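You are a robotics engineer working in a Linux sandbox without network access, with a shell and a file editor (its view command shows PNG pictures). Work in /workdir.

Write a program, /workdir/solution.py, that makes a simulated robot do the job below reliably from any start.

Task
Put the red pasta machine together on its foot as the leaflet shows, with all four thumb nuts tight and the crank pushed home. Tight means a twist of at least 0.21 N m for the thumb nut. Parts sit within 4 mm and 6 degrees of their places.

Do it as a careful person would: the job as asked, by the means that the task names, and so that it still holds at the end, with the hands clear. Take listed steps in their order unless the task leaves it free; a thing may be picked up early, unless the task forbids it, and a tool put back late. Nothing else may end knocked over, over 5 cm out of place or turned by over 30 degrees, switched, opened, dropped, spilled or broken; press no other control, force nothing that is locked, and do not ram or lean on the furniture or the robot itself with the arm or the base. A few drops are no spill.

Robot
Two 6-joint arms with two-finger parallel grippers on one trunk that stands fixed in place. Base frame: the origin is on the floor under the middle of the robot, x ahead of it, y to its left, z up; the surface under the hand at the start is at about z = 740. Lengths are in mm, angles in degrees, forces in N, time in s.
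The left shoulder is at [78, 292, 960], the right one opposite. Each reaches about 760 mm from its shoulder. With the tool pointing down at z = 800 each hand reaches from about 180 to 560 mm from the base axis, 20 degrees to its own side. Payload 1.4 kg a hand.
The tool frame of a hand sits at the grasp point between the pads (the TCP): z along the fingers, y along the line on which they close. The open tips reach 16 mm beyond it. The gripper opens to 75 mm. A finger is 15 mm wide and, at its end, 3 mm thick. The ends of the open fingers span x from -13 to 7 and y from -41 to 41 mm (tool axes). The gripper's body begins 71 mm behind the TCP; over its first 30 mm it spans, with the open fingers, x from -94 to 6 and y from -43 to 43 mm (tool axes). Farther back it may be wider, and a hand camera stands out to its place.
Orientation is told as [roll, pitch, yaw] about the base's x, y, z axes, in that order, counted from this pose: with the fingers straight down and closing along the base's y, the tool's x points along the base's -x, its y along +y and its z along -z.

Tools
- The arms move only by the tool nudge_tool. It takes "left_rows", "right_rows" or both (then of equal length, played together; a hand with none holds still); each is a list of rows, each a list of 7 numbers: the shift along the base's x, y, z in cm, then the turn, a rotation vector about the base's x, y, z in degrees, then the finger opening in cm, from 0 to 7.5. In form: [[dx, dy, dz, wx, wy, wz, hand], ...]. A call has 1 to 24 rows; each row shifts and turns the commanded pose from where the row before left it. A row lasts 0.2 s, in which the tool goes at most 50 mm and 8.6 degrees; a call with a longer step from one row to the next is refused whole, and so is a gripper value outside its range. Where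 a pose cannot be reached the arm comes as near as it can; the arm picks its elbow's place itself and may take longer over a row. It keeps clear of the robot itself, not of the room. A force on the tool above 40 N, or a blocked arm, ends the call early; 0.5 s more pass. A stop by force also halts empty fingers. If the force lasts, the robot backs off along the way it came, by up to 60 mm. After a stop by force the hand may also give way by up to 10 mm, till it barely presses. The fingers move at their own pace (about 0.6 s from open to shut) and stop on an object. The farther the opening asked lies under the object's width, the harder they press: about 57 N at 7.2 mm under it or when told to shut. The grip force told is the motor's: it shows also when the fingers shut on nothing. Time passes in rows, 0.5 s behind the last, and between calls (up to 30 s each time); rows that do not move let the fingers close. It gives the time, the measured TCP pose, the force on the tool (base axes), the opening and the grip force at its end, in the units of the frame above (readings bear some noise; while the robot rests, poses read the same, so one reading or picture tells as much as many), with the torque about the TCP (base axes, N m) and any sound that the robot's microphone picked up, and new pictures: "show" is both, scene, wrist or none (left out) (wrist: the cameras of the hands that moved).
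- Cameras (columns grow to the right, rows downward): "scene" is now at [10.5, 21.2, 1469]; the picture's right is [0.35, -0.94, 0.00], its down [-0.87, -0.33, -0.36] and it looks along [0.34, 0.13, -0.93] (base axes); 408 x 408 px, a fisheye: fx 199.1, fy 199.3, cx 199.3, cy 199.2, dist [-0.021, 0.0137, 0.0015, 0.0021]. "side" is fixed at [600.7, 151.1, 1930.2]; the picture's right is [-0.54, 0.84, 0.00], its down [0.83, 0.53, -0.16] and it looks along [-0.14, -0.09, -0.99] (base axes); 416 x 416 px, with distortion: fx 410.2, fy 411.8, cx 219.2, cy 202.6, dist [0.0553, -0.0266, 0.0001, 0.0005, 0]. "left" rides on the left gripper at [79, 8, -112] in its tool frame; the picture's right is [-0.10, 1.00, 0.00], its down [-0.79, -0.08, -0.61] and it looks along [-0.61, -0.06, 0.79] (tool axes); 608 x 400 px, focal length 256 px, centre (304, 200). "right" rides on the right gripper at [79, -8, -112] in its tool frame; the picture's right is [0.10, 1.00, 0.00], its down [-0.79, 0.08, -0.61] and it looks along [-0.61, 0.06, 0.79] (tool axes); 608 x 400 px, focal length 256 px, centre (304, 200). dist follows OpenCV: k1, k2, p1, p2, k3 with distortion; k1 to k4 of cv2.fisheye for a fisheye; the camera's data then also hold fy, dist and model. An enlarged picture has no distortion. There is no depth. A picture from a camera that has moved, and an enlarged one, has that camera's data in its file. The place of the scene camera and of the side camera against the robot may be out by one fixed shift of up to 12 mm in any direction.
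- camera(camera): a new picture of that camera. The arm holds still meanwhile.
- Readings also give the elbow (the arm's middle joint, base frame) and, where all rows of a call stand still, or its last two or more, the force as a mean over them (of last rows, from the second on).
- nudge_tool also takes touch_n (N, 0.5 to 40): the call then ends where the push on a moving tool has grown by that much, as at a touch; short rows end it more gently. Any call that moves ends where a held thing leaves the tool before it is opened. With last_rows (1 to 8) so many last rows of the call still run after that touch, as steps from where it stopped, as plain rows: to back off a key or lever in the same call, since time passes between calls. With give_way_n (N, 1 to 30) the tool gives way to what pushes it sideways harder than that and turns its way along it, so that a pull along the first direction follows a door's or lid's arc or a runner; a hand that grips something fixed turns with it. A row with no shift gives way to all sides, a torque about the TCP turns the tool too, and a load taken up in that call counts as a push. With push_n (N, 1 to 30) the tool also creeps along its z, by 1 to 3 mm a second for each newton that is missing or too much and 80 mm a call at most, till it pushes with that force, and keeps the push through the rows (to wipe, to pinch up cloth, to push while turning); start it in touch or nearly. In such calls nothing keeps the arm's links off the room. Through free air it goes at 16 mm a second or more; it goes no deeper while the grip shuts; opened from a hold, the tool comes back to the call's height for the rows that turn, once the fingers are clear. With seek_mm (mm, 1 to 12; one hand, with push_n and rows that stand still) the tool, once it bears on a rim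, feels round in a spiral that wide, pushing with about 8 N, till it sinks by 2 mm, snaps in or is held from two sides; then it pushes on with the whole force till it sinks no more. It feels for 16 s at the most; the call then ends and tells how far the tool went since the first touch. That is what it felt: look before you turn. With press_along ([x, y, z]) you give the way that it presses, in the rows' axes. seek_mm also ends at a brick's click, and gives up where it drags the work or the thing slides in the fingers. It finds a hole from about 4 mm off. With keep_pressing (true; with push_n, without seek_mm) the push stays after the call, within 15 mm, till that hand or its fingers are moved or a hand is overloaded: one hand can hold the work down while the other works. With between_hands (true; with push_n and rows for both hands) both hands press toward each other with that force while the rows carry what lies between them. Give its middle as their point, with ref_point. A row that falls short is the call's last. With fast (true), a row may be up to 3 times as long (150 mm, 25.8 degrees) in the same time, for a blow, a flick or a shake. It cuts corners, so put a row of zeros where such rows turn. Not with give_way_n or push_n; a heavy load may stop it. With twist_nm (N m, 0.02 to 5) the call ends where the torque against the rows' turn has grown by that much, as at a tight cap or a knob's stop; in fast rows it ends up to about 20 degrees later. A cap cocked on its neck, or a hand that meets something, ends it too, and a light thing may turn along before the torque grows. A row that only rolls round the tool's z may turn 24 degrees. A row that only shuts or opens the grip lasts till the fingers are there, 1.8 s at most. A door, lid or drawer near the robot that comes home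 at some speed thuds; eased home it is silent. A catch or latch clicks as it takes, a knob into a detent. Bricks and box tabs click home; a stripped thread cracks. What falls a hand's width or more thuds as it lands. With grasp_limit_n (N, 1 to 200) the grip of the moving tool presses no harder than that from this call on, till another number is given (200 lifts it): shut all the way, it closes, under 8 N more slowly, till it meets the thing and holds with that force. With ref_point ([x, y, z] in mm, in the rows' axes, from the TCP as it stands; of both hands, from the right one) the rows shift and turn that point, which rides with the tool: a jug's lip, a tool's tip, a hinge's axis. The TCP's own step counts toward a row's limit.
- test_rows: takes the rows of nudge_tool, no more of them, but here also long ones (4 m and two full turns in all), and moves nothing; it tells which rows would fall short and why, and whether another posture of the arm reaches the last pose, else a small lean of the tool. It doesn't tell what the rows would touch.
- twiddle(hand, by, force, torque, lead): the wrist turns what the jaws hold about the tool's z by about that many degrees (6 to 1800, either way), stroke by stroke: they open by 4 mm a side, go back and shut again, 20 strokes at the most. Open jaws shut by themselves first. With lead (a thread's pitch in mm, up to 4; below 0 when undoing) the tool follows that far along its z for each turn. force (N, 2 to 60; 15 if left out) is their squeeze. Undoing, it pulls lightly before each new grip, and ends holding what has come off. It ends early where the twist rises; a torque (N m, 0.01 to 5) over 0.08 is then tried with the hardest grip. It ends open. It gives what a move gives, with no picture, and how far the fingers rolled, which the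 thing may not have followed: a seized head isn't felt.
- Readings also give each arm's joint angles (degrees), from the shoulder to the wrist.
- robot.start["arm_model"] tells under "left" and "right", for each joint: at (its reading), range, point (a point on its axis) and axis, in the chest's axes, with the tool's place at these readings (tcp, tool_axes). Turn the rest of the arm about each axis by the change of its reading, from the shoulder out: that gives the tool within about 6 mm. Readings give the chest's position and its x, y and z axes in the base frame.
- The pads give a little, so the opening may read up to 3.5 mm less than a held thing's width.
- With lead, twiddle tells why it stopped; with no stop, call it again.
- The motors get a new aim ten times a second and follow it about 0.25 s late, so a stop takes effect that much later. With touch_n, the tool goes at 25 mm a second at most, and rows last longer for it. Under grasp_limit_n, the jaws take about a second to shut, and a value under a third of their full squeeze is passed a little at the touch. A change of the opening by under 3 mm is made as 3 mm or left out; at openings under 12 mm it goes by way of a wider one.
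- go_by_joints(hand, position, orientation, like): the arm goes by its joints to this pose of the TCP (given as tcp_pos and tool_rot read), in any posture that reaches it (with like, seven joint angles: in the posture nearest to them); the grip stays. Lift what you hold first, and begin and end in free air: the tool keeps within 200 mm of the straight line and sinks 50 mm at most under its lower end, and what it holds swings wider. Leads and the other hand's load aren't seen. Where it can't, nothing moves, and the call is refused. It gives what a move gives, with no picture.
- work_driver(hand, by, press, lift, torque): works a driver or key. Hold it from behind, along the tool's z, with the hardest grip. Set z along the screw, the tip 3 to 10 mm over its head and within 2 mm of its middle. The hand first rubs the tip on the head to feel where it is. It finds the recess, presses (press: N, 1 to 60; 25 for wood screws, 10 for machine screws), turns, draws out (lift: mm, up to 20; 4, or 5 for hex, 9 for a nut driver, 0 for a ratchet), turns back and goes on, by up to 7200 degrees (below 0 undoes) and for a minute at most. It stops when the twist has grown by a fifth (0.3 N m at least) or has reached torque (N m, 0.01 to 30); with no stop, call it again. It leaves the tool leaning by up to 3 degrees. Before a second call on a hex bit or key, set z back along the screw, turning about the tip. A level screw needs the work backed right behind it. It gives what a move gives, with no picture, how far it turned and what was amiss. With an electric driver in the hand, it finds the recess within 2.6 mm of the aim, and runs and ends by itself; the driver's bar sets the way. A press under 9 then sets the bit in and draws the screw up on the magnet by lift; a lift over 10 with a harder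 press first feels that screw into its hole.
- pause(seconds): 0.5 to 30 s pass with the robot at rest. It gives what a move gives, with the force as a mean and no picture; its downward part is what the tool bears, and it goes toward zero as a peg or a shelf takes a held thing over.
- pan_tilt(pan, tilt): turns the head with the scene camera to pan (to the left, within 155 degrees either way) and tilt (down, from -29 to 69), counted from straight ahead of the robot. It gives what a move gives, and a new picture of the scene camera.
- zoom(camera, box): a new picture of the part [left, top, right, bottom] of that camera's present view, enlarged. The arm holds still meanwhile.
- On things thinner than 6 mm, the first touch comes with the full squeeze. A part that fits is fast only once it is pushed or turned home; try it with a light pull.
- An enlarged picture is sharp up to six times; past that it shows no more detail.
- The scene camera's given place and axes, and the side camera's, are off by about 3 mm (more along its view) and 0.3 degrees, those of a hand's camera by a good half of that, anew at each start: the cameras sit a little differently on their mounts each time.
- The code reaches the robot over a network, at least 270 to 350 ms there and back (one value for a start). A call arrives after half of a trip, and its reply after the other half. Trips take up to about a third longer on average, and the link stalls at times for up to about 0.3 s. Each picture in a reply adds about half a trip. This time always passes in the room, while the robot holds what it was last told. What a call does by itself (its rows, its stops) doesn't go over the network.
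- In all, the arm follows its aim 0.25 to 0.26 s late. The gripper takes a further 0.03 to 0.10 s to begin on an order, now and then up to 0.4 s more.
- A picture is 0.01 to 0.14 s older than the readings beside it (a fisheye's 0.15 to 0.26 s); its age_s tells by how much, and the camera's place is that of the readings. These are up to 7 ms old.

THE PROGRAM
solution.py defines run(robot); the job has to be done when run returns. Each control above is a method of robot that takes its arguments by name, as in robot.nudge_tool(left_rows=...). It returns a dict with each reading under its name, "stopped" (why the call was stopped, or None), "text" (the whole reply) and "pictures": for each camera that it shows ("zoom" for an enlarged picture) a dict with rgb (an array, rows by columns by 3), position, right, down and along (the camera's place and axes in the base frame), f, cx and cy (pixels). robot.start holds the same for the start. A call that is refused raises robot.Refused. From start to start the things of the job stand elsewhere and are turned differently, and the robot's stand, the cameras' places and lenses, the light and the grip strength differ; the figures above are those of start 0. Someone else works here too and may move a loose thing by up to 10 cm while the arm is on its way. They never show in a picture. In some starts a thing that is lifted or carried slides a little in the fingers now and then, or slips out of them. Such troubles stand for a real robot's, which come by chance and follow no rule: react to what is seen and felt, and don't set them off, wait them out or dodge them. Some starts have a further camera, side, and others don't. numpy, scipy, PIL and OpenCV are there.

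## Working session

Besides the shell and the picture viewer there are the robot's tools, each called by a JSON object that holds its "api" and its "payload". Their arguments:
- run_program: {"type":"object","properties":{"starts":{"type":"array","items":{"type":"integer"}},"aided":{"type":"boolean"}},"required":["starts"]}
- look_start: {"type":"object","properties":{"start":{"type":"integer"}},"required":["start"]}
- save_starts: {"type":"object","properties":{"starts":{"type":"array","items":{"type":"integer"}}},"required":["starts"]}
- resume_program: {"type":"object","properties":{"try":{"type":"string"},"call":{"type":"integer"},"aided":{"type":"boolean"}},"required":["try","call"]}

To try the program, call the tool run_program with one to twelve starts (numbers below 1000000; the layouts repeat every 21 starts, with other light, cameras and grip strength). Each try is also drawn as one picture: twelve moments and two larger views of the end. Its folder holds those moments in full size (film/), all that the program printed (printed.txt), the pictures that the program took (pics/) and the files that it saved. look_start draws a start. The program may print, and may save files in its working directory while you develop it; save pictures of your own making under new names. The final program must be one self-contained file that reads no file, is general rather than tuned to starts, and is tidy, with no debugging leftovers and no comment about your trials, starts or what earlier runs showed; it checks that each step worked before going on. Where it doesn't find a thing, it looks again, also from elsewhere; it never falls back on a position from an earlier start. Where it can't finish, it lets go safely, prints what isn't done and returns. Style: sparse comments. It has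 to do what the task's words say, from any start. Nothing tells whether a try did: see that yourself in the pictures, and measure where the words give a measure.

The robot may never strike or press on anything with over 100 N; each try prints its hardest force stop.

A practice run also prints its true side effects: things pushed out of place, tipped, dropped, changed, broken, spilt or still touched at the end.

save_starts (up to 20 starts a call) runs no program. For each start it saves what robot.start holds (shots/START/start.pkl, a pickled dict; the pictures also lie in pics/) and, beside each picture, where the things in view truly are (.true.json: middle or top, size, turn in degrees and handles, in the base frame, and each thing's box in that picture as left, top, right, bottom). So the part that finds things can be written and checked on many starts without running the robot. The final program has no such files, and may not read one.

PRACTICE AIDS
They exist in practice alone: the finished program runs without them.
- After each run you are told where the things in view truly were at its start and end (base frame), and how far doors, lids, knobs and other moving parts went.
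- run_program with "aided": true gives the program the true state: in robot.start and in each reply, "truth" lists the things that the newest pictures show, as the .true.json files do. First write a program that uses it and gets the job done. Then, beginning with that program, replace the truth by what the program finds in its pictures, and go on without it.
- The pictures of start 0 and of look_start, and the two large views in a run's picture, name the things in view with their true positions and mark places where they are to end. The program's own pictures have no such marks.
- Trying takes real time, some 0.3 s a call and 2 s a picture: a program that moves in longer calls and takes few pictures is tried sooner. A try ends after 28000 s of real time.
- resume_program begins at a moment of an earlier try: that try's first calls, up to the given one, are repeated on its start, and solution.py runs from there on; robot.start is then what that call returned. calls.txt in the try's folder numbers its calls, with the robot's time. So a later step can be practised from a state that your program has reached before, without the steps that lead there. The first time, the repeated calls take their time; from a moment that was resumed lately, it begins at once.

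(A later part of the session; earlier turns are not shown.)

```bash
cd /workdir && cat src/h_eyes.py
```

```text
# ---------------------------------------------------------------- looking

class Eyes:
    """Takes pictures and reads from them where the arms, the machine and the parts are."""

    def __init__(self, robot, bench):
        self.robot, self.bench, self.head_shift = robot, bench, np.eye(4)

    def overview(self):
        """The whole table through the head camera, enlarged piece by piece."""
        whole = self.robot.pan_tilt(pan=0, tilt=55)['pictures']['scene']
        pixels = to_pixels(whole, [(x, y, TABLE_Z) for x in (215, 500, 870) for y in (-700, 0, 700)])
        low, high, tile = pixels.min(0), pixels.max(0), whole['rgb'].shape[1] / 5
        xs, ys = (np.linspace(a, b - tile, int(np.ceil((b - a) / (0.9 * tile) - 0.1))) for a, b in zip(low, high))
        tiles = [self.robot.zoom(camera='scene', box=[*map(float, (x, y, x + tile, y + tile))])['pictures']['zoom']
                 for x in xs for y in ys]
        return View(stitched(whole, tiles), picture_place(whole))

    def survey(self):
        view = self.overview()
        told = view.place
        self.bench.survey(view)
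        self.head_shift = view.place @ inv(told)

    def look(self, arm, points=None, margin=12.0):
        """A picture from a hand's camera, enlarged to the points if there are any."""
        size = arm.lens.size
        low, high = np.zeros(2), size
        if points is not None:
            arm.lens.place = arm.camera()
            pixels, margin = arm.lens.pixels(points), margin * arm.lens.scale(points.mean(0))
            low, high = (pixels.min(0) - margin).clip(0, size), (pixels.max(0) + margin).clip(0, size)
        span = size * np.clip(((high - low) / size).max(), 0.2, 1)
        low = ((low + high - span) / 2).clip(0, size - span)
        picture = self.robot.zoom(camera=arm.name, box=[*map(float, low), *map(float, low + span)])['pictures']['zoom']
        arm.note_picture(picture)
        return View(picture, arm.camera())

    def machine(self):
        return [self.bench.foot.body()] + [t.body() for t in self.bench.things if t.fitted]

    def loose(self, arm):
        return [t.body() for t in self.bench.things if not t.fitted] + arm.gripper()

    def anchor(self, arm, view):
        """Sets the arm's error right by the machine in a picture; tells whether that worked."""
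        bodies, screens, start = self.machine(), self.loose(arm), np.eye(4)
        shape, place = bodies[0]
        centre = apply(place, shape.middle)
        doubt = 4 * arm.doubt(centre) + spread(EYE, 1, 1, 1, 0.3, 0.3, 0.3)
        off = np.sqrt(np.trace(doubt[:3, :3])) / 2
        if off > 6:
            view.classify().hide(arm.gripper())
            start = view.locate(shape, place, 4 * off, (-24, -12, 0, 12, 24), (-8, -4, 0, 4, 8)) @ inv(place)
            screens = arm.gripper()
        first = int(np.clip(2.5 * off * view.scale(centre), 7, 16))
        fit = view.fit(bodies, doubt, screens, start, (first,) * (1 + (off > 6)) + (first * 2 // 3, 5, 4))
        self.note(view, 'anchor', fit, bodies, screens)  # DEBUG
        if fit.quality < 0.4 or fit.count < 150:
            return False
        arm.learn(lambda error: arm.camera(error=error), inv(fit.motion) @ view.place, centre, fit.information)
        view.place = inv(fit.motion) @ view.place
        return True

    def gauge_fingers(self, arm, view):
        """Learns how the camera sits on the hand from the fingers in its picture."""
        place_of = lambda error: nudged(arm.mount, error[9:15])
        view.place, fingers = place_of(arm.error), arm.gripper(np.eye(4))[:2]
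        fit = view.fit(fingers, spread(EYE, 2.5, 2.5, 2.5, 0.25, 0.25, 0.25), reaches=(16, 12, 8, 5, 4))
        self.note(view, 'fingers', fit, fingers, [])  # DEBUG
        if fit.quality > 0.3:
            arm.learn(place_of, inv(fit.motion) @ view.place, fit.centre, fit.information, (0.6, 0.5))

    def level(self, arm, view, thing, fit):
        """A part that lies flat on the table tells how high and how upright the camera is."""
        flat = self.bench.rested(thing.shape, levelled(thing), thing.middle())
        off = offset(flat, thing.place)
        if norm(off[3:]) < 4 and abs(off[2]) < 14 and not self.bench.near_rack(thing.shape, thing.place):
            planar = fit.information[:, [0, 1, 5]]
            information = fit.information - planar @ np.linalg.solve(planar[[0, 1, 5]] + 1e-4 * EYE, planar.T)
            seen = flat @ inv(thing.place) @ view.place
            arm.learn(lambda error: arm.camera(error=error), seen, thing.middle(), information, (1.2, 0.8))
            thing.place, view.place = arm.camera() @ inv(view.place) @ thing.place, arm.camera()

    def spot(self, arm, thing, doubt):
        """Finds a loose part afresh within some mm of where it was; tells whether it is there."""
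        view = self.look(arm, apply(thing.place, thing.shape.corners), 12 + 2 * doubt)
        screens = self.bench.bodies([thing]) + arm.gripper()
        self.bench.prepare(view, screens)
        starts = [thing.place, view.locate(thing.shape, thing.place, 4 * doubt, (-doubt, 0, doubt), (-doubt, 0, doubt))]
        seen = max((self.bench.settle(view, thing.kind, start, screens, doubt) for start in starts), key=lambda s: s.score)
        self.note_sighting(view, thing, [seen], screens)  # DEBUG
        if seen.good:
            thing.place = seen.place
            if doubt > 3:
                self.level(arm, view, thing, seen.fit)
                if thing.kind in FRAMES:
                    self.bench.tell_frames_apart(view, [thing], arm.gripper())
        return seen.good

    def gauge_load(self, arm, view, slip=1.0):
        """Measures how the part sits in the hand; tells whether it was seen there."""
        thing, tool = arm.held, view.place @ inv(arm.camera()) @ arm.tool()
        screens, pinch = arm.gripper(tool) + self.bench.bodies([thing]), apply(tool, PINCH)
        first = int(np.clip(3 * slip * view.scale(pinch), 6, 18))

        def fitted(slide, turn):
            place = nudged(tool @ arm.in_hand, np.r_[tool[:3, :3] @ slide, turn * tool[:3, 1]], pinch)
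            reach = lever(apply(place, thing.shape.middle) - pinch)
            doubt = reach @ spread(tool, 2.5 * slip, 1.2, 2.5 * slip, 1.5, 4 * slip, 1.5) @ reach.T
            fit = view.fit([(thing.shape, place)], doubt, screens, reaches=(first, first * 2 // 3, 5, 4))
            return fit, fit.motion @ place

        fit, place = fitted((0, 0, 0), 0)
        if fit.quality < 0.66:
            others = [fitted((0, 0, 0), s * a) for a in (5, 10, 16, 24, 33, 45, 60) for s in BOTH]
            others += [fitted((x, 0, z), 0) for x in (-8, -4, 0, 4, 8) for z in (-4, 0, 4, 8)]
            other = max(others, key=lambda o: o[0].quality * (o[0].count > 0.6 * fit.count))
            fit, place = other if other[0].quality > max(0.5, fit.quality + 0.1) else (fit, place)
        self.note(view, 'load', Fit(place @ inv(tool @ arm.in_hand), apply(tool @ arm.in_hand, thing.shape.middle), 0, fit.quality, fit.count), [(thing.shape, tool @ arm.in_hand)], screens)  # DEBUG
        if fit.quality < 0.4:
            return False
        arm.in_hand = inv(arm.tool()) @ place
        arm.carry()
        return True

    def check_seat(self, arm, thing, seat):
        """Looks at a part that has been let go; tells whether it sits as it should."""
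        thing.place, thing.fitted = seat, True
        view = self.look(arm, apply(seat, thing.shape.corners), 40)
        self.anchor(arm, view)
        screens = self.bench.bodies([thing]) + arm.gripper()
        fit = view.fit([thing.body()], spread(EYE, 1, 1, 1.5, 1, 1, 1), screens, reaches=(10, 7, 4))
        self.note(view, 'seat', fit, [thing.body()], screens)  # DEBUG
        thing.fitted = fit.quality > 0.45 and norm(fit.twist[:3]) < 3.5 and norm(fit.twist[3:]) < 4
        if not thing.fitted:
            thing.place = fit.motion @ seat
        return thing.fitted

    def review(self, view, screens, sway=0.0):
        """Forgets the loose parts that a picture doesn't show where they were, and looks for the missing ones."""
        bench = self.bench
        for thing in [t for t in bench.things if not t.fitted]:
            others = bench.bodies([thing]) + screens
            if view.inside(view.pixels(thing.middle()), 20):
                bench.prepare(view, others)
                seen = bench.settle(view, thing.kind, thing.place, others, 3)
                if seen.shown > 0.5 and not seen.good:
                    log('   forgot', thing.kind, thing.middle(), seen.agreement, seen.quality)  # DEBUG
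                    bench.things.remove(thing)
        for fallen in (False, True):
            if bench.missing():
                found = bench.discover(view, screens, sway, fallen)
                log('   found', [(t.kind, t.middle()) for t in found], 'missing', bench.missing())  # DEBUG
        overlay(view, 'review', [(bench.bodies(), (255, 255, 0))], screens)  # DEBUG

    def look_over(self):
        view = self.overview()
        fit = view.fit(self.machine(), spread(EYE, 10, 10, 10, 0.4, 0.4, 0.4), reaches=(6, 4, 4),
                       start=inv(self.head_shift))
        view.place = inv(fit.motion) @ view.place
        self.review(view, [])
```

```bash
cd /workdir && cat src/i_hands.py src/j_job.py
```

```text
# ---------------------------------------------------------------- handling

WEIGHTS = {'dial frame': 3.0, 'crank frame': 3.0, 'chute': 1.0, 'scraper': 0.1, 'bearing': 0.2, 'roller': 1.2,
           'yoke': 0.5, 'nut': 0.1, 'hopper': 0.5, 'crank': 0.5}


class Hands:
    """Fetches parts, carries them and sets them down or in."""

    def __init__(self, arms, bench, eyes, planner):
        self.arms, self.bench, self.eyes, self.planner = arms, bench, eyes, planner
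        self.gauged = set()

    def travel(self, arm, goal, opening=None):
        if slack(goal) < 0:
            raise Trouble('out of reach')
        for other in self.arms:
            if other is not arm and not other.parked:
                arm.parked = True
                self.travel(other, PARK)
        opening = arm.opening if opening is None else opening
        path = [arm.q]
        for corner in self.planner.route(arm, goal, opening):
            path += arm.sweep(path[-1], corner, 30 if arm.held else 42)
            path[-1:] = [(path[-2] + 3 * corner) / 4, corner]
        arm.follow(path[1:], opening)
        arm.parked = goal is PARK or goal is ALOFT
        arm.pulse_leads = {way: lead / 2 for way, lead in arm.pulse_leads.items()}
        log('  travel', arm.name, len(path), 'rows; miss', arm.q - goal, arm.tool()[:3, 3] - arm.tool(goal)[:3, 3], 'bias', arm.bias)  # DEBUG

    def gauge(self, arm):
        """Learns an arm's errors from pictures of its fingers and of the foot."""
        if arm in self.gauged:
            return
        s, middle = arm.side, self.bench.foot.place[:3, 3]
        for k, (at, lean, yaw) in enumerate((((-115, 120, 192), 10, 10), ((-85, 90, 182), 25, -70), ((-65, 60, 192), 30, 60))):
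            tool = pose(rz(-35 * s) @ ry(-lean) @ rz(yaw * s) @ DOWN, middle + np.array(at) * (1, s, 1))
            self.travel(arm, arm.joints(tool), 75)
            if k == 0:
                self.eyes.gauge_fingers(arm, self.eyes.look(arm, apply(arm.tool(), [(0, -42, 16), (0, 42, 16), (0, 0, -30)]), 8))
            self.eyes.anchor(arm, self.eyes.look(arm))
        self.gauged.add(arm)

    def pick(self, thing, move):
        """Pinches a part as planned and lifts it."""
        arm, opening = move.arm, np.clip(move.width + 2 * move.gap, 12, 75)
        self.gauge(arm)
        tool = thing.place @ move.grip
        self.travel(arm, arm.joints(shifted(tool, HOVER * way_out(tool))), opening)
        kind, was = thing.kind, thing.place
        if not self.eyes.spot(arm, thing, 5):
            raise Lost(thing)
        if thing.kind != kind or norm(offset(thing.place, was)[3:]) > 25:
            raise Trouble(f'the {kind} is not as it seemed')
        tool = thing.place @ move.grip
        arm.follow(arm.line(shifted(tool, 14 * way_out(tool)), 10))
        self.eyes.spot(arm, thing, 2)
        tool = thing.place @ move.grip
        grazing = (apply(tool, LOWEST)[:, 2] - self.bench.floor(apply(tool, LOWEST))).min() < 3
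        for height, tolerance in ((14, (4, 0.4 * move.gap, 5, 3, 4, 3)), (2 * grazing, (1.8, 0.4 * move.gap, 1.5, 3, 4, 3))):
            goal = shifted(tool, height * way_out(tool))
            if height < 14:
                arm.follow(arm.line(goal, 8), free=not grazing)
            arm.trim(goal, apply(goal, PINCH), np.kron(np.eye(2), goal[:3, :3].T) / np.c_[list(tolerance)], 2)
            log('   at', height, 'miss in tool', np.kron(np.eye(2), goal[:3, :3].T) @ offset(arm.tool(), goal))  # DEBUG
        if grazing:
            arm.press(arm.line(shifted(tool, -1.5 * UP))[-1:] * 2, [np.zeros(6)] * 2, PINCH)
            log('   grazed at', offset(arm.tool(), tool))  # DEBUG
        arm.grip(0)
        log('   width', arm.width, 'of', move.width)  # DEBUG
        if not move.rough and not -5 < arm.width - move.width < 3:
            thing.failures.append((arm, move.grip))
            self.let_go(arm, opening)
            raise Trouble(f'missed the {thing.kind}')
        grip = inv(thing.place) @ arm.tool()
        slid = move.grip[:3, 1] @ (apply(move.grip, PINCH) - apply(grip, PINCH))
        squared = rot(np.degrees(np.cross(grip[:3, 1], move.grip[:3, 1])))
        grip = nudged(grip, np.r_[slid * move.grip[:3, 1], rotvec(squared)], apply(grip, PINCH))
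        arm.held, arm.in_hand, arm.weight = thing, inv(grip), WEIGHTS[thing.kind]
        arm.follow(arm.line(shifted(arm.tool(), HOVER * way_out(arm.tool())), 12))
        if not self.eyes.gauge_load(arm, self.eyes.look(arm, apply(thing.place, thing.shape.corners), 12), 1.5):
            raise Trouble(f'the {thing.kind} is not seen in the hand')

    def let_go(self, arm, opening, height=HOVER):
        """Opens the hand and draws it back."""
        arm.held, arm.weight = None, 0.0
        arm.grip(opening)
        tool = arm.tool()
        for way in (way_out(tool), unit(way_out(tool) - tool[:3, 2]), -tool[:3, 2]):
            goal = shifted(tool, height * way)
            if slack(arm.joints(goal)) > 0:
                break
        arm.follow(arm.line(goal, 10))

    def release_opening(self, arm):
        """How wide the fingers have room to open."""
        for gap in (9, 6, 4):
            width = np.clip(arm.width + 2 * gap + 2, 12, 75)
            tips = finger_centres(arm.tool()[None], np.array([width]))
            if self.planner.clearance(tips, np.tile(FINGER_BALLS[:, 3], 2), [arm.held], 3, False)[0] > 1:
                break
        return width

    def holding(self, arm, place):
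        return place @ inv(arm.in_hand)

    def set_down(self, arm, target):
        thing = arm.held
        self.travel(arm, arm.joints(self.holding(arm, shifted(target.place, target.entry * UP))))
        self.eyes.gauge_load(arm, self.eyes.look(arm, apply(thing.place, thing.shape.corners), 12))
        self.stir(arm, target, -5, 0.5, np.zeros(7))
        for _ in range(3):
            depth = self.depth(arm, target)
            if depth > -2.5:
                break
            self.stir(arm, target, depth - 7, 0.5, np.zeros(3))
        log('   set down at', offset(thing.place, target.place))  # DEBUG
        if self.depth(arm, target) > 15:
            raise Trouble(f'the {thing.kind} does not reach the table')
        self.let_go(arm, self.release_opening(arm))
        thing.place = self.bench.rested(thing.shape, levelled(thing), thing.middle())
        thing.moves, thing.failures = thing.moves + 1, []

    def put_back(self, arm):
        """Draws the part in the hand out of wherever it is, and sets it down on a free spot."""
        thing = arm.held
        if self.planner.clearance(apply(thing.place, thing.shape.at)[None], 0, [thing], table=False)[0] < 4:
            top = self.bench.foot.place[2, 3] + STUD_TOP + 15 - apply(thing.place, thing.shape.corners)[:, 2].min()
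            arm.follow(arm.line(shifted(arm.tool(), np.clip(top, 10, 125) * UP), 8), free=False)
        spots = self.planner.spots(thing, [nearest_rest(thing), RESTS[thing.kind][0]])
        index = self.planner.best_drop(arm, thing, inv(arm.in_hand)[None], np.array([arm.width + 2]), np.zeros(1), spots, leeway=1)[2]
        if index is None:
            raise Trouble(f'there is no place to set the {thing.kind} down')
        self.set_down(arm, spots[index])

    def watch(self, arm, target, margin):
        """Sets the arm's error and the part's place in the hand right, by a picture of the part and its seat."""
        thing = arm.held
        gate = shifted(target.place, (target.entry - 18) * target.way)
        view = self.eyes.look(arm, np.vstack([apply(p, thing.shape.corners) for p in (thing.place, gate)]), margin)
        anchored = self.eyes.anchor(arm, view)
        if not self.eyes.gauge_load(arm, view):
            raise Trouble(f'the {thing.kind} is not seen in the hand')
        return anchored

    def aim(self, arm, target, gate):
        """Lines the part up so that the shoulder alone can take it to the gate."""
        weights = np.diag(1 / np.array(GATES[arm.held.kind][1]))
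        for look in range(3):
            self.watch(arm, target, 22)
            for pulses in range(3):
                step, miss = arm.correction(self.holding(arm, gate), gate[:3, 3], weights, later=[1])
                step[1] = 0 if 0.2 < step[1] < 1.3 else step[1] - 0.6
                log('    aim', offset(arm.held.place, gate), 'miss %.1f' % miss)  # DEBUG
                if miss < 1 + 0.2 * look and not step[1] or not step.any():
                    break
                arm.pulse(step)
            if pulses < 2:
                break

    def depth(self, arm, target):
        """How far the part still is from its target."""
        return (arm.held.place[:3, 3] - target.place[:3, 3]) @ target.way

    def stir(self, arm, target, depth, push, sways):
        """Presses the part toward a depth, while a sideways force of the given sizes goes round."""
        places = [shifted(target.place, d * target.way) for d in np.linspace(self.depth(arm, target), depth, len(sways) + 1)[1:]]
        if sways[-1] > 1.5:
            places = places[-1:] * len(places)
        first = np.cross(target.way, target.place[:3, 0])
        wrenches = [np.r_[sway * rot(45 * i * target.way) @ unit(first) - push * target.way, 0, 0, 0] for i, sway in enumerate(sways)]
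        self.force_through(arm, places, wrenches)

    def force_through(self, arm, places, wrenches):
        path = arm.joints(self.holding(arm, np.array(places)))
        if slack(path).min() < -1:
            raise Trouble('out of reach')
        arm.press(path, wrenches, arm.in_hand[:3, 3])

    def sink(self, arm, target):
        """Lowers the part to its target, feeling round wherever it sticks; tells whether it has got there."""
        narrows = np.array(GATES[arm.held.kind][0]) - norm(target.place[:3, 3] - target.seat[:3, 3])
        stuck = 0
        while stuck < 3:
            depth = self.depth(arm, target)
            if depth < 1.2 or stuck and depth < min(4, narrows[narrows > 0].min() - 2):
                return True
            if stuck:
                stop = depth - 3.5
                self.stir(arm, target, stop, 1.5, np.linspace(1.2 * stuck, 1.2 * stuck + 1.2, 22))
            else:
                stop = max(*(narrows[narrows < depth + 2] - 4), depth - 28, -2.5) if narrows.min() < depth + 2 else max(depth - 28, -2.5)
                self.stir(arm, target, stop, 1.5, np.full(int((depth - stop) / 5) + 4, 0.6))
            log('   sink', stuck, 'at', offset(arm.held.place, target.place), 'stop %.1f' % stop, arm.force)  # DEBUG
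            stuck = 0 if self.depth(arm, target) < stop + 1.8 else stuck + 1
        return False

    def approaches(self, arm, target):
        """The lead-ins that the arm has reach and room for, best first."""
        gate, rated = shifted(target.place, (target.entry - 14) * target.way), []
        for first, stages in lead_ins(arm.held.kind):
            tools = self.holding(arm, gate @ np.array([first] + [stage[0] for stage in stages]))
            q, cost = self.planner.strain(arm, tools, 10 * UP, 25, 1)
            if np.isfinite(cost).all():
                room = self.planner.arm_clearance(arm, q, [arm.width], [arm.held], 4).min()
                outward = gate[:3, :3] @ stages[0][1][:3] @ unit((gate[:3, 3] - self.bench.foot.place[:3, 3]) * X)
                rated.append((cost.max() - 2 * room + outward * (arm.held.kind == 'bearing'), first, stages))
        return [(first, stages) for _, first, stages in sorted(rated, key=lambda r: r[0])[:2]] or [(np.eye(4), [])]

    def lead_in(self, arm, gate, first, stages):
        down = np.r_[-1.5 * UP, 0, 0, 0]
        places, wrenches = [gate @ shifted(first, -z * UP) for z in (-1, 1, 2.5, 2.5)], [down] * 4
        for place, wrench, rows in stages:
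            start, before, step = places[-1], wrenches[-1], offset(gate @ place, places[-1])
            wrench = down + np.kron(np.eye(2), gate[:3, :3]) @ wrench
            for share in np.linspace(0, 1, rows + 1)[1:]:
                places.append(nudged(start, share * step))
                wrenches.append(before + share * (wrench - before))
        self.force_through(arm, places, wrenches)
        log('   led in to', offset(arm.held.place, gate))  # DEBUG

    def insert(self, arm, target):
        """Takes the part in the hand through its gate and down to its seat."""
        gate, ways = shifted(target.place, (target.entry - 14) * target.way), self.approaches(arm, target)
        self.travel(arm, arm.joints(self.holding(arm, shifted(gate @ ways[0][0], 14 * target.way))))
        self.watch(arm, target, 200)
        for attempt in range(5):
            first, stages = ways[attempt // 2 % len(ways)]
            arm.follow(arm.line(self.holding(arm, shifted(gate @ first, 5 * target.way)), 6), free=not attempt)
            self.aim(arm, target, gate @ first)
            if stages:
                self.lead_in(arm, gate, first, stages)
            if self.sink(arm, target):
                return
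            self.watch(arm, target, 22)
            log('   stuck at', offset(arm.held.place, target.place))  # DEBUG
            if self.depth(arm, target) < 2.5:
                return
        raise Trouble(f'the {arm.held.kind} does not go in')


class Lost(Trouble):
    """A part is not where it was."""

    def __init__(self, thing):
        super().__init__(f'the {thing.kind} is gone')
        self.thing = thing


# ---------------------------------------------------------------- the job

class Job:
    def __init__(self, robot):
        self.bench, self.arms = Bench(), [Arm(robot, name) for name in SIDES]
        self.eyes, self.planner = Eyes(robot, self.bench), Planner(self.bench, self.arms)
        self.hands = Hands(self.arms, self.bench, self.eyes, self.planner)
        self.to_do = [slot for step in STEPS for slot in step]

    def begin(self):
        for arm in self.arms:
            lifted = np.r_[0.7 * arm.q[0], PARK[1:]]
            arm.follow(arm.sweep(arm.q, lifted) + arm.sweep(lifted, ALOFT))
            arm.parked = True
        self.eyes.survey()

    def seat(self, at, yaw):
        return self.bench.foot.place @ pose(rz(yaw), at)

    def mount(self, kind, at, yaw):
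        """One go at bringing a part of this kind to its seat or nearer to it; tells whether it is seated."""
        goals = goals_for(kind, self.seat(at, yaw))
        plans = [(self.planner.plan(t, goals), t) for t in self.bench.things if t.kind == kind and not t.fitted]
        plans = [plan for plan in plans if plan[0]]
        if not plans:
            raise Trouble(f'no {kind} can be reached')
        move, thing = min(plans, key=lambda plan: plan[0].cost)
        arm = move.arm
        log('== %s %s from' % (kind, arm.name), thing.middle(), 'to', move.target.place[:3, 3], 'cost %.1f final %d rough %d gap %d' % (move.cost, move.target.final, move.rough, move.gap), 'lean', lean(thing.place @ move.grip), lean(move.target.place @ move.grip), 'pinch', apply(move.grip, PINCH), move.grip[:3, 1])  # DEBUG
        self.hands.pick(thing, move)
        grip = inv(arm.in_hand)[None], np.array([arm.width + 2]), np.zeros(1)
        index = self.planner.best_drop(arm, thing, *grip, goals, leeway=2)[2] if move.target.final else None
        if index is None:
            spots = [move.target] * (not move.target.final) or self.planner.waystations(thing, goals)
            index = self.planner.best_drop(arm, thing, *grip, spots, leeway=2)[2]
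            self.hands.set_down(arm, spots[index or 0])
            return False
        target = goals[index]
        self.hands.insert(arm, target)
        if kind in ('nut', 'crank'): return self.experiment(arm, thing, target)  # DEBUG
        self.hands.let_go(arm, self.hands.release_opening(arm))
        if not self.eyes.check_seat(arm, thing, target.seat):
            raise Trouble(f'the {kind} does not sit right')
        return True

    def search(self):
        for arm in self.arms:
            if np.abs(arm.q - ALOFT).max() > 12:
                self.hands.travel(arm, ALOFT)
        self.eyes.look_over()

    def recover(self, trouble):
        """Brings the hands back to being empty and in free air."""
        for arm in self.arms:
            thing = arm.held
            if thing and (isinstance(trouble, Slipped) or arm.width < 1):
                self.bench.things.remove(thing)
                self.hands.let_go(arm, max(arm.opening, 30))
            elif thing:
                self.hands.put_back(arm)
        if isinstance(trouble, Lost):
            self.bench.things.remove(trouble.thing)

    def work(self):
        trouble = None
        for _ in range(120):
            if not self.to_do:
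                break
            try:
                if trouble:
                    self.recover(trouble)
                trouble = None
                self.checkpoint()  # DEBUG
                if self.bench.missing():
                    self.search()
                if self.mount(*self.to_do[0]):
                    self.to_do.pop(0)
            except Trouble as error:
                trouble = error
                log('TROUBLE', error)  # DEBUG
                self.troubles = getattr(self, 'troubles', 0) + 1  # DEBUG
                if self.troubles > SETUP.get('troubles', 4): raise  # DEBUG
```

```bash
cd /workdir && cat x1.py dev.py mk.sh lg.sh ed.py mont.py; cat lib.py
```

```text
START = int(os.getcwd().split('start')[-1].split('_')[0])
def slots(*kinds): return [s for step in STEPS for s in step if s[0] in kinds]
def stroke_plan(job, arm, thing, place):
    best = None
    for lean_ in range(-54, 55, 9):
        phis = np.arange(0, 720, 6.0)
        turns = [rz(-p) @ ry(lean_) @ DOWN for p in phis]
        tools = np.array([pose(t, apply(place, (0, 0, 12)) - t @ PINCH) for t in turns])
        q, cost = job.planner.strain(arm, tools, -10 * UP, 34, 4)
        ok = np.isfinite(cost)
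        if ok.any(): ok[ok] = job.planner.arm_clearance(arm, q[ok], [28, 40], [thing], 6) > 0.5
        run = []
        for i in range(len(phis)):
            run = run + [i] if ok[i] and (not run or np.abs(q[i] - q[i - 1]).max() < 25) else [i] * bool(ok[i])
            if len(run) > 1 and (best is None or len(run) - abs(lean_) / 20 > best[0]): best = (len(run) - abs(lean_) / 20, lean_, tools[run])
        log('   lean', lean_, ok.sum() * 3)
    return best[1], best[2]
def nut_look(job, arm, thing, place):
    view = job.eyes.look(arm, apply(place, thing.shape.corners), 22)
    held, arm.held = arm.held, None
    job.eyes.anchor(arm, view); arm.held = held
    screens = job.bench.bodies([thing]) + arm.gripper()
    fit = max((view.fit([(thing.shape, place @ pose(rz(a), (0, 0, z)))], spread(EYE, 1, 1, 2, 2, 2, 8), screens, reaches=(12, 7, 4, 4)) for a in (0,) for z in (0,)), key=lambda f: f.quality)
    job.eyes.note(view, 'nut', fit, [(thing.shape, place)], screens)
    log('    true', true_of('nut', place[:3, 3]))
    return fit.motion @ place
def nut_experiment(job, arm, thing, target):
    seat = target.seat; centre = seat[:3, 3]
    log('NUT landed', offset(thing.place, seat))
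    def turning(tool, by, step=8):
        out = []
        for a in np.arange(step, by + 0.1, step):
            q = arm.joints(nudged(tool, np.r_[0, 0, 0, -a * UP], centre))
            if not (slack(q) > 3 and q[2] > 32): break
            out.append(q)
        return out
    tool = job.hands.holding(arm, pose(thing.place[:3, :3], np.r_[centre[:2], thing.place[2, 3] - 2]))
    path = turning(tool, 160)
    log('first stroke rows', len(path))
    if path: arm.press(path, [np.r_[-1.5 * UP, 0, 0, 0]] * len(path), arm.in_hand[:3, 3])
    log('after', offset(thing.place, seat), arm.force, arm.torque)
    z = thing.place[2, 3] - seat[2, 3]
    arm.held = None; arm.grip(44)
    place = nut_look(job, arm, thing, shifted(seat, z * UP)); z = place[2, 3] - seat[2, 3]; log('NUT', offset(place, seat))
    lean_, tools = stroke_plan(job, arm, thing, shifted(seat, z * UP)); z0 = z
    log('plan lean', lean_, 'range', 6 * (len(tools) - 1))
    arm.follow(arm.line(shifted(arm.tool(), 25 * UP), 10)); job.hands.travel(arm, arm.joints(shifted(tools[0], 22 * UP)), 44)
    nut_look(job, arm, thing, shifted(seat, z * UP))
    arm.follow(arm.line(tools[0], 8)); total = 0
    for k in range(40):
        now = raised(tools, (z - z0) * UP)[::2]
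        arm.grip(0, 12); q0 = arm.tool()
        path = list(arm.joints(now)[1:]); aims = arm.pressing(path, [np.r_[-0.5 * UP, 0, 0, 0]] * len(path), PINCH)
        arm.send(aims + aims[-1:], fast=True)
        got = -offset(arm.tool(), q0)[5]; total += got % 360 if got < -20 else got
        log('stroke', k, 'width', arm.width, 'turned %.1f total %.0f' % (got, total), 'lag', offset(arm.tool(), now[-1]), arm.force, arm.torque)
        arm.grip(44)
        if k % 2 == 0 or k < 4:
            place = nut_look(job, arm, thing, shifted(seat, z * UP)); log('NUT', offset(place, seat)); z = 0.5 * z + 0.5 * (place[2, 3] - seat[2, 3])
        path = list(arm.joints(now)[::-1][1:]); ways = arm.leads(path, arm.LEAST_STEP); aims = [arm.rest_aim(q) + w * arm.band(q) for q, w in zip(path, ways)]
        arm.send(aims + aims[-1:], fast=True); log('   back', offset(arm.tool(), now[0]))
        if total > 2000: break
    raise Done()
def crank_views(job):
    thing = [t for t in job.bench.things if t.kind == 'crank'][0]; arm = job.arms[1]
    seat = job.seat((0, -110, 30), 0)
    for at, turn in (((-40, -45, 40), rz(60) @ ry(-35) @ DOWN), ((-10, -30, 25), rz(70) @ ry(-25) @ DOWN)):
        q = arm.joints(pose(turn, seat[:3, 3] + at)); log('view', q)
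        if slack(q) > 0:
            job.hands.travel(arm, q, 75); job.eyes.anchor(arm, job.eyes.look(arm)); job.eyes.anchor(arm, job.eyes.look(arm, apply(seat, [(0, 0, 0)]), 20))
def crank_experiment(job, arm, thing, target):
    log('CRANK at', offset(thing.place, target.seat))
    for push in (4, 8, 12, 18, 25):
        job.hands.stir(arm, target, job.hands.depth(arm, target) - 3, push, np.full(6, 0.6)); log('push', push, offset(thing.place, target.seat), arm.force)
        job.hands.watch(arm, target, 22); log('   seen', offset(thing.place, target.seat))
        if job.hands.depth(arm, target) < 0.7: break
    job.hands.let_go(arm, 40)
    job.eyes.check_seat(arm, thing, target.seat); job.eyes.look(arm)
    raise Done()
Job.experiment = lambda job, arm, thing, target: (nut_experiment if thing.kind == 'nut' else crank_experiment)(job, arm, thing, target)
_goals_for = goals_for
def goals_for(kind, seat):
    if kind != 'crank': return _goals_for(kind, seat)
    return [Target(seat @ pose(ry(a)), abs(a) / 10, 35.4, -seat[:3, 1], seat @ pose(ry(a))) for a in range(-100, 1, 10)]
_sink = Hands.sink
def sink(self, arm, target):
    if arm.held.kind == 'nut':
        self.stir(arm, target, 7, 1.5, np.full(5, 0.6)); log('   nut at', offset(arm.held.place, target.place))
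        self.stir(arm, target, 7, 1.5, np.linspace(1, 1.8, 16)); log('   nut at', offset(arm.held.place, target.place))
        return True
    return _sink(self, arm, target)
Hands.sink = sink
def plan1(job):
    for arm in job.arms[:1]:
        arm.reset_command(); log('reset', arm.q - ALOFT)
    L = START % 21
    if L == 1: job.to_do = slots(*FRAMES, 'bearing', 'roller')
    if L == 4: job.to_do = slots(*FRAMES, 'chute', 'scraper')
    if L == 20: job.to_do = slots('dial frame') + slots('yoke')[1:] + [('nut', (-43, 87, 94), 0)]
    if L == 6: job.to_do = slots('crank frame') + slots('crank')
    job.work()


# ---- development harness (not part of the final program)
import os, pickle, time, traceback, json
np.set_printoptions(precision=2, suppress=True, linewidth=220)
LOG = open('log.txt', 'w')
CLOCK = {'t': 0.0, 'n': 0, 'pic': 0}
def log(*a): print('%4d %5.0f' % (CLOCK['n'], CLOCK['t']), *a, file=LOG, flush=True)
def lean(T): return round(angle(T[:3, 2], -UP))
class Done(Exception): pass
class Counted:
    def __init__(self, robot): self._r, self.start, self.Refused = robot, robot.start, robot.Refused
    def __getattr__(self, name):
        def call(**k):
            try: r = getattr(self._r, name)(**k)
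            except self.Refused as e: log('REFUSED', name, e); raise
            CLOCK['n'] += 1; CLOCK['t'] = r.get('time_s', CLOCK['t'])
            odd = [l for l in r['text'].split('\n') if l.split(':')[0] not in KEYS and 'joints allow' not in l and 'mean force' not in l and 'truth' not in l] if name != 'zoom' else []
            if r.get('stopped') or (odd and name not in ('pan_tilt',)): log('  TEXT', r.get('stopped'), odd)
            if r.get('truth'):
                CLOCK['truth'] = r['truth']['things'] if isinstance(r['truth'], dict) else r['truth']
                with open('truth.pk', 'ab') as f: pickle.dump((CLOCK['n'], CLOCK['truth']), f)
            return r
        return call
KEYS = {h + '_' + k for h in SIDES for k in ('tcp_pos', 'tool_rot', 'contact_force', 'wrist_torque', 'gripper_width', 'grip_force', 'joint angles', 'elbow')} | {'time_s', 'chest position', 'chest axes', 'head pan, tilt', ''}
def overlay(view, tag, sets, screens):
    os.makedirs('n', exist_ok=True); im = view.rgb[:, :, ::-1].copy()
    for bodies, col in sets:
        for p in view.edges(bodies, screens)[1]: cv2.circle(im, tuple((p * 8).astype(int)), 6, col, -1, cv2.LINE_AA, 3)
    CLOCK['pic'] += 1; cv2.putText(im, '%d %s' % (CLOCK['n'], tag), (3, 14), 0, 0.5, (0, 255, 255), 1); cv2.imwrite('n/%04d_%s.jpg' % (CLOCK['n'], tag), im)
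def dump(view, tag, **k):
    os.makedirs('n', exist_ok=True)
    save('n/%04d_%s.pk' % (CLOCK['n'], tag), dict(jpg=cv2.imencode('.png', view.rgb)[1] if False else None, f=view.f, centre=view.centre, place=view.place, **k))
def note(self, view, tag, fit, bodies, screens):
    log('    ', tag, fit.twist, 'q %.2f n %d' % (fit.quality, fit.count))
    overlay(view, tag, [([(s, fit.motion @ p) for s, p in bodies], (255, 255, 0))], screens)
    dump(view, tag, bodies=bodies, screens=screens, motion=fit.motion)
def note_sighting(self, view, thing, seen, screens):
    log('     spot', [(offset(s.place, thing.place), 'agree %.2f q %.2f shown %.2f' % (s.agreement, s.quality, s.shown)) for s in seen[:1]])
    overlay(view, 'spot', [([(thing.shape, s.place)], (255, 255, 0)) for s in seen[:1]] or [([thing.body()], (0, 0, 255))], screens)
    dump(view, 'spot', bodies=[thing.body()], screens=screens, motion=seen[0].place @ inv(thing.place) if seen else np.eye(4))
Eyes.note, Eyes.note_sighting = note, note_sighting
_send = Arm.send
def send(self, aims, *a, **k):
    q0 = self.q
    try: _send(self, aims, *a, **k)
    finally:
        import inspect; fr = inspect.currentframe().f_back
        with open('moves.pk', 'ab') as f: pickle.dump(dict(n=CLOCK['n'], side=self.side, q0=q0, aims=np.array(aims), q=self.q, by=fr.f_code.co_name, free=fr.f_locals.get('free'), held=self.held.kind if self.held else None, in_hand=self.in_hand, force=self.force, error=self.error, torque=getattr(self, 'torque', None)), f)
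Arm.send = send
def named():
    d = {('shape', k): v for k, v in SHAPES.items()}; d.update({('finger', k): v for k, v in FINGERS.items()}); d['rail', 0] = RAIL
    d.update({('class', k): v for k, v in globals().items() if isinstance(v, type) and v.__module__ == Job.__module__}); return d
def save(path, what):
    ids = {id(v): k for k, v in named().items()}
    class P(pickle.Pickler):
        def persistent_id(s, o): return ('robot', 0) if isinstance(o, Counted) else ('none', 0) if isinstance(o, Sighting) else ('dict', 0) if isinstance(o, dict) and any(isinstance(v, Grasps) for v in o.values()) else ids.get(id(o))
    with open(path, 'wb') as f: P(f).dump(what)
def restore(path, robot=None):
    d = named(); d['robot', 0] = robot; d['none', 0] = None; d['dict', 0] = {}
    class U(pickle.Unpickler):
        def persistent_load(s, k): return d[k]
    return U(open(path, 'rb')).load()
def checkpoint(self):
    save('ck_%04d.pk' % CLOCK['n'], self); log('CHECKPOINT', len(self.to_do))
    if len(self.to_do) <= SETUP.get('until', -1): raise Done()
Job.checkpoint = checkpoint
SETUP = json.load(open('/workdir/setup.json')) if os.path.exists('/workdir/setup.json') else {}
def run(robot):
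    robot = Counted(robot); t0 = time.time()
    try:
        if robot.start['time_s'] > 0:
            CLOCK['n'] = SETUP['call']; CLOCK['t'] = robot.start['time_s']
            job = restore('/workdir/runs/%s/ck_%04d.pk' % (SETUP['try'], SETUP['call']), robot)
            for a in job.arms: log('resumed', a.name, solve(a.side, a.read_tool(robot.start)) - a.q)
        else:
            job = Job(robot); job.begin()
        (globals()[SETUP['call_fn']] if SETUP.get('call_fn') else Job.work)(job)
    except Done: log('DONE')
    except Exception: log(traceback.format_exc()); print(traceback.format_exc().split('\n')[-2][:100])
    try: job.checkpoint()
    except Exception: pass
    print('left', len(job.to_do), 'calls', CLOCK['n'], 'sim', round(CLOCK['t']), 'real', round(time.time() - t0))
def true_of(name, near):
    ts = [t for t in CLOCK.get('truth') or [] if name in t['name']] if isinstance(CLOCK.get('truth'), list) else []
    t = min(ts, key=lambda t: norm(np.array(t['centre']) - near), default=None)
    return t and {k: t[k] for k in ('centre', 'yaw', 'tilt') if k in t}
#!/bin/bash
# usage: mk.sh '{"until":10}' [extra.py]
cd /workdir; echo "${1:-{\}}" > setup.json; cat src/*.py dev.py $2 > solution.py; python -c "import ast;ast.parse(open('solution.py').read())"; python -m pyflakes solution.py 2>/dev/null | grep -v 'redefinition\|imported but' | head
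#!/bin/bash
# lg.sh run from to [pattern]
awk -v a=$2 -v b=$3 '$1 ~ /^[0-9]+$/ && $1>=a && $1<=b' /workdir/runs/$1/log.txt | grep -E "${4:-.}" | sed -E 's/array//g; s/ +/ /g; s/\[ /[/g; s/ \]/]/g' | cut -c1-170
def sub(f,a,b,n=1):
    f='/workdir/'+(f if '/' in f or '.' in f else [x for x in __import__('glob').glob('src/%s*.py'%f,root_dir='/workdir')][0])
    s=open(f).read(); assert a in s,(f,a); open(f,'w').write(s.replace(a,b,n))
def cut(f,a,b,new):
    """replace from a up to (not including) b"""
    f='/workdir/'+(f if '/' in f or '.' in f else [x for x in __import__('glob').glob('src/%s*.py'%f,root_dir='/workdir')][0])
    s=open(f).read(); i=s.index(a); j=s.index(b,i+1) if b else len(s); open(f,'w').write(s[:i]+new+s[j:])
import sys,cv2,numpy as np
def mont(files,out,cols=3,scale=1.0,label=True):
    ims=[]
    for f in files:
        im=cv2.imread(f) if isinstance(f,str) else f
        if im is None: continue
        im=cv2.resize(im,None,fx=scale,fy=scale,interpolation=cv2.INTER_CUBIC if scale>1 else cv2.INTER_AREA)
        if label and isinstance(f,str): cv2.putText(im,'/'.join(f.split('/')[-3:]).replace('pics/',''),(3,14),0,0.45,(0,255,255),1)
        ims.append(im)
    h=max(i.shape[0] for i in ims);w=max(i.shape[1] for i in ims)
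    rows=(len(ims)+cols-1)//cols
    M=np.zeros((rows*h,cols*w,3),np.uint8)
    for k,i in enumerate(ims): M[k//cols*h:k//cols*h+i.shape[0],k%cols*w:k%cols*w+i.shape[1]]=i
    cv2.imwrite(out,M)
if __name__=='__main__':
    mont(sys.argv[4:],sys.argv[1],int(sys.argv[2]),float(sys.argv[3]))
import glob,pickle,sys,time,os
exec(''.join(open(f).read() for f in sorted(glob.glob('/workdir/src/*.py'))))
np.set_printoptions(precision=2,suppress=True,linewidth=200)
from truth import truth
from mont import mont
def load(p):
    d=pickle.load(open(p+'.pkl','rb'));d['rgb']=cv2.imread(p+'.png')[:,:,::-1].copy();return d
NAMES={'dial side frame':'dial frame','crank side frame':'crank frame','dough chute':'chute','steel roller':'roller','brass bearing':'bearing','thumb nut':'nut'}
def true_things(s):
    out=[]
    for t in truth(s):
        k=NAMES.get(t['name'],t['name']);R=rz(t['yaw']+(270 if k=='crank frame' else 90))
        if k=='crank':R=R@ry(-90)
        m=SHAPES[k].middle.copy()
        if 'frame' in k:m[1]=6
        th=Thing(k,pose(R,np.array(t['centre'])-R@m));th.tilt=t['tilt'];out.append(th)
    return out
def draw(v,bodies,screens=(),k=1,im=None,col=(255,255,0)):
    if im is None: im=cv2.resize(v.rgb[:,:,::-1],None,fx=k,fy=k,interpolation=cv2.INTER_CUBIC)
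    for p in v.edges(bodies,screens)[1]: cv2.circle(im,tuple(((p+.5)*k*8-4).astype(int)),5,col,-1,cv2.LINE_AA,3)
    return im
class FakeRobot:
    def __init__(s,n): s.start=pickle.load(open(f'/workdir/shots/{n}/start.pkl','rb'))
KNOWN={}
def world(s):
    T,F,table,walls=pickle.load(open(f'/workdir/sv/{s}.world','rb'));b=Bench();b.things=[Thing(k,p) for k,p in T];b.fixtures={k:Thing(k,p) for k,p in F.items()};b.table,b.walls=table,walls
    r=FakeRobot(s);P=Planner(b,[Arm(r,h) for h in SIDES]);P.known=KNOWN;return b,P
def lean(T): return round(angle(T[:3,2],-UP))
def named():
    d = {('shape', k): v for k, v in SHAPES.items()}; d.update({('finger', k): v for k, v in FINGERS.items()}); d['rail', 0] = RAIL
    d.update({('class', k): v for k, v in globals().items() if isinstance(v, type)}); return d
def restore(path, robot=None):
    d = named(); d['robot', 0] = robot; d['none', 0] = None; d['dict', 0] = {}
    class U(pickle.Unpickler):
        def persistent_load(s, k): return d[k]
    return U(open(path, 'rb')).load()
def zoomfile(run,n):
    calls=[l.split() for l in open(f'{run}/calls.txt')];zs=[int(c[0]) for c in calls if c[-1]=='zoom'];fs=sorted(glob.glob(f'{run}/pics/*_zoom.png'),key=lambda f:int(os.path.basename(f).split('_')[0]))
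    return fs[zs.index(n)-(len(zs)-len(fs))]
def noted(path):
    d=restore(path);run=os.path.dirname(os.path.dirname(path));n=int(os.path.basename(path)[:4])
    d['view']=View(dict(rgb=cv2.imread(zoomfile(run,n))[:,:,::-1].copy(),f=d['f'],cx=d['centre'][0]+.5,cy=d['centre'][1]+.5),d['place']);return d
def log(*a): print(*a)
```

```bash
cd /workdir && ls; ls v | head -60; ls runs | tail -8; ls runs/015_start1 | head -40
```

```text
b1.py
base0.py
base1.py
bundle.py
dev.py
dev0.py
e.py
e7.py
e9.py
ed.py
err.pkl
err1.py
err2.py
err3.py
err3f.py
err4.py
fit0.py
fit1.py
fit2.py
fit3.py
fit4.py
fm.py
footfit.pkl
footfit2.pkl
fr1.py
fr2.py
fr3.py
g1.py
g2.py
kin.py
kin0.py
lg.sh
lib.py
mk.sh
models0.py
mont.py
pics
runs
setup.json
shots
solution.py
src
src_014
st.py
start0
sv
t.py
t_cal.py
t_plan.py
t_survey.py
truth.py
v
x1.py
a.png
b.png
brass_bearing.png
c.png
crank.png
crank_side_frame.png
dial_side_frame.png
dough_chute.png
foot.png
hopper.png
plan.txt
scraper.png
steel_roller.png
thumb_nut.png
yoke.png
014_start1
014_start13
014_start20
014_start4
015_start1
015_start20
015_start4
015_start6
calls.txt
ck_0012.pk
ck_0037.pk
ck_0060.pk
ck_0084.pk
ck_0117.pk
ck_0152.pk
ck_0173.pk
ck_0194.pk
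ck_0217.pk
ck_0277.pk
ck_0306.pk
film
film.png
log.txt
moves.pk
n
pics
printed.txt
solution.py
truth.pk
```

View /workdir/start0/pics/000_scene.png

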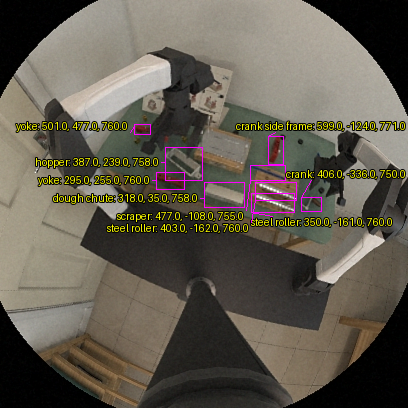

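```bash
cd /workdir && ls pics | head -30; ls runs | head -60 | tr '\n' ' '; ls runs/001_start0/pics | head -40; cat runs/015_start1/printed.txt; ls runs/015_start1/film
```

```text
003_start20 004_start0 004_start1 004_start2 004_start3 004_start4 004_start5 005_start19 005_start20 006_start12 006_start18 006_start3 006_start6 007_start19 007_start3 007_start6 008_start19 008_start3 008_start6 009_start1 009_start19 009_start3 009_start4 010_start0 010_start10 010_start11 010_start12 010_start13 010_start14 010_start2 010_start5 010_start6 010_start7 010_start8 010_start9 011_start15 011_start16 011_start17 011_start18 011_start20 012_start1 012_start13 012_start20 012_start4 013_start1 013_start13 013_start20 013_start4 014_start1 014_start13 014_start20 014_start4 015_start1 015_start20 015_start4 015_start6 left 0 calls 306 sim 634 real 963
00_0s.png
01_25s.png
02_63s.png
03_90s.png
04_114s.png
05_149s.png
06_200s.png
07_250s.png
08_315s.png
09_390s.png
10_512s.png
11_635s.pngls: cannot access 'runs/001_start0/pics': No such file or directory
```

```bash
cd /workdir && ls runs | head -20 | tr '\n' ' '; ls runs/003_start20 runs/003_start20/pics | head -60; ls runs/004_start0/pics | head -50 | tr '\n' ' '
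```

```text
003_start20 004_start0 004_start1 004_start2 004_start3 004_start4 004_start5 005_start19 005_start20 006_start12 006_start18 006_start3 006_start6 007_start19 007_start3 007_start6 008_start19 008_start3 008_start6 009_start1 runs/003_start20:
calls.txt
film
film.png
pics
printed.txt
solution.py

runs/003_start20/pics:
000_left.json
000_left.png
000_right.json
000_right.png
000_scene.json
000_scene.png
000_side.json
000_side.png
001_zoom.json
001_zoom.png
002_zoom.json
002_zoom.png
003_zoom.json
003_zoom.png
004_zoom.json
004_zoom.png
005_scene.json
005_scene.png
006_zoom.json
006_zoom.png
007_zoom.json
007_zoom.png
008_zoom.json
008_zoom.png
009_zoom.json
009_zoom.png
000_left.json 000_left.png 000_right.json 000_right.png 000_scene.json 000_scene.png 000_side.json 000_side.png 004_scene.json 004_scene.png 005_zoom.json 005_zoom.png 006_zoom.json 006_zoom.png 007_zoom.json 007_zoom.png 008_zoom.json 008_zoom.png 
```

View /workdir/runs/015_start1/film/11_635s.png

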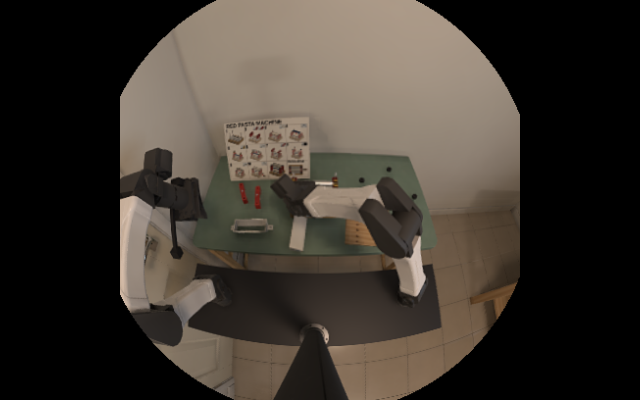

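```bash
cd /workdir && python -c "
import cv2,glob
for f in sorted(glob.glob('runs/003_start20/pics/*zoom.png')): print(f, cv2.imread(f).shape)
"; python mont.py v/a.png 4 0.6 runs/003_start20/pics/*zoom.png
```

```text
runs/003_start20/pics/001_zoom.png (416, 416, 3)
runs/003_start20/pics/002_zoom.png (416, 416, 3)
runs/003_start20/pics/003_zoom.png (416, 416, 3)
runs/003_start20/pics/004_zoom.png (416, 416, 3)
runs/003_start20/pics/006_zoom.png (408, 408, 3)
runs/003_start20/pics/007_zoom.png (400, 608, 3)
runs/003_start20/pics/008_zoom.png (400, 608, 3)
runs/003_start20/pics/009_zoom.png (400, 608, 3)
```

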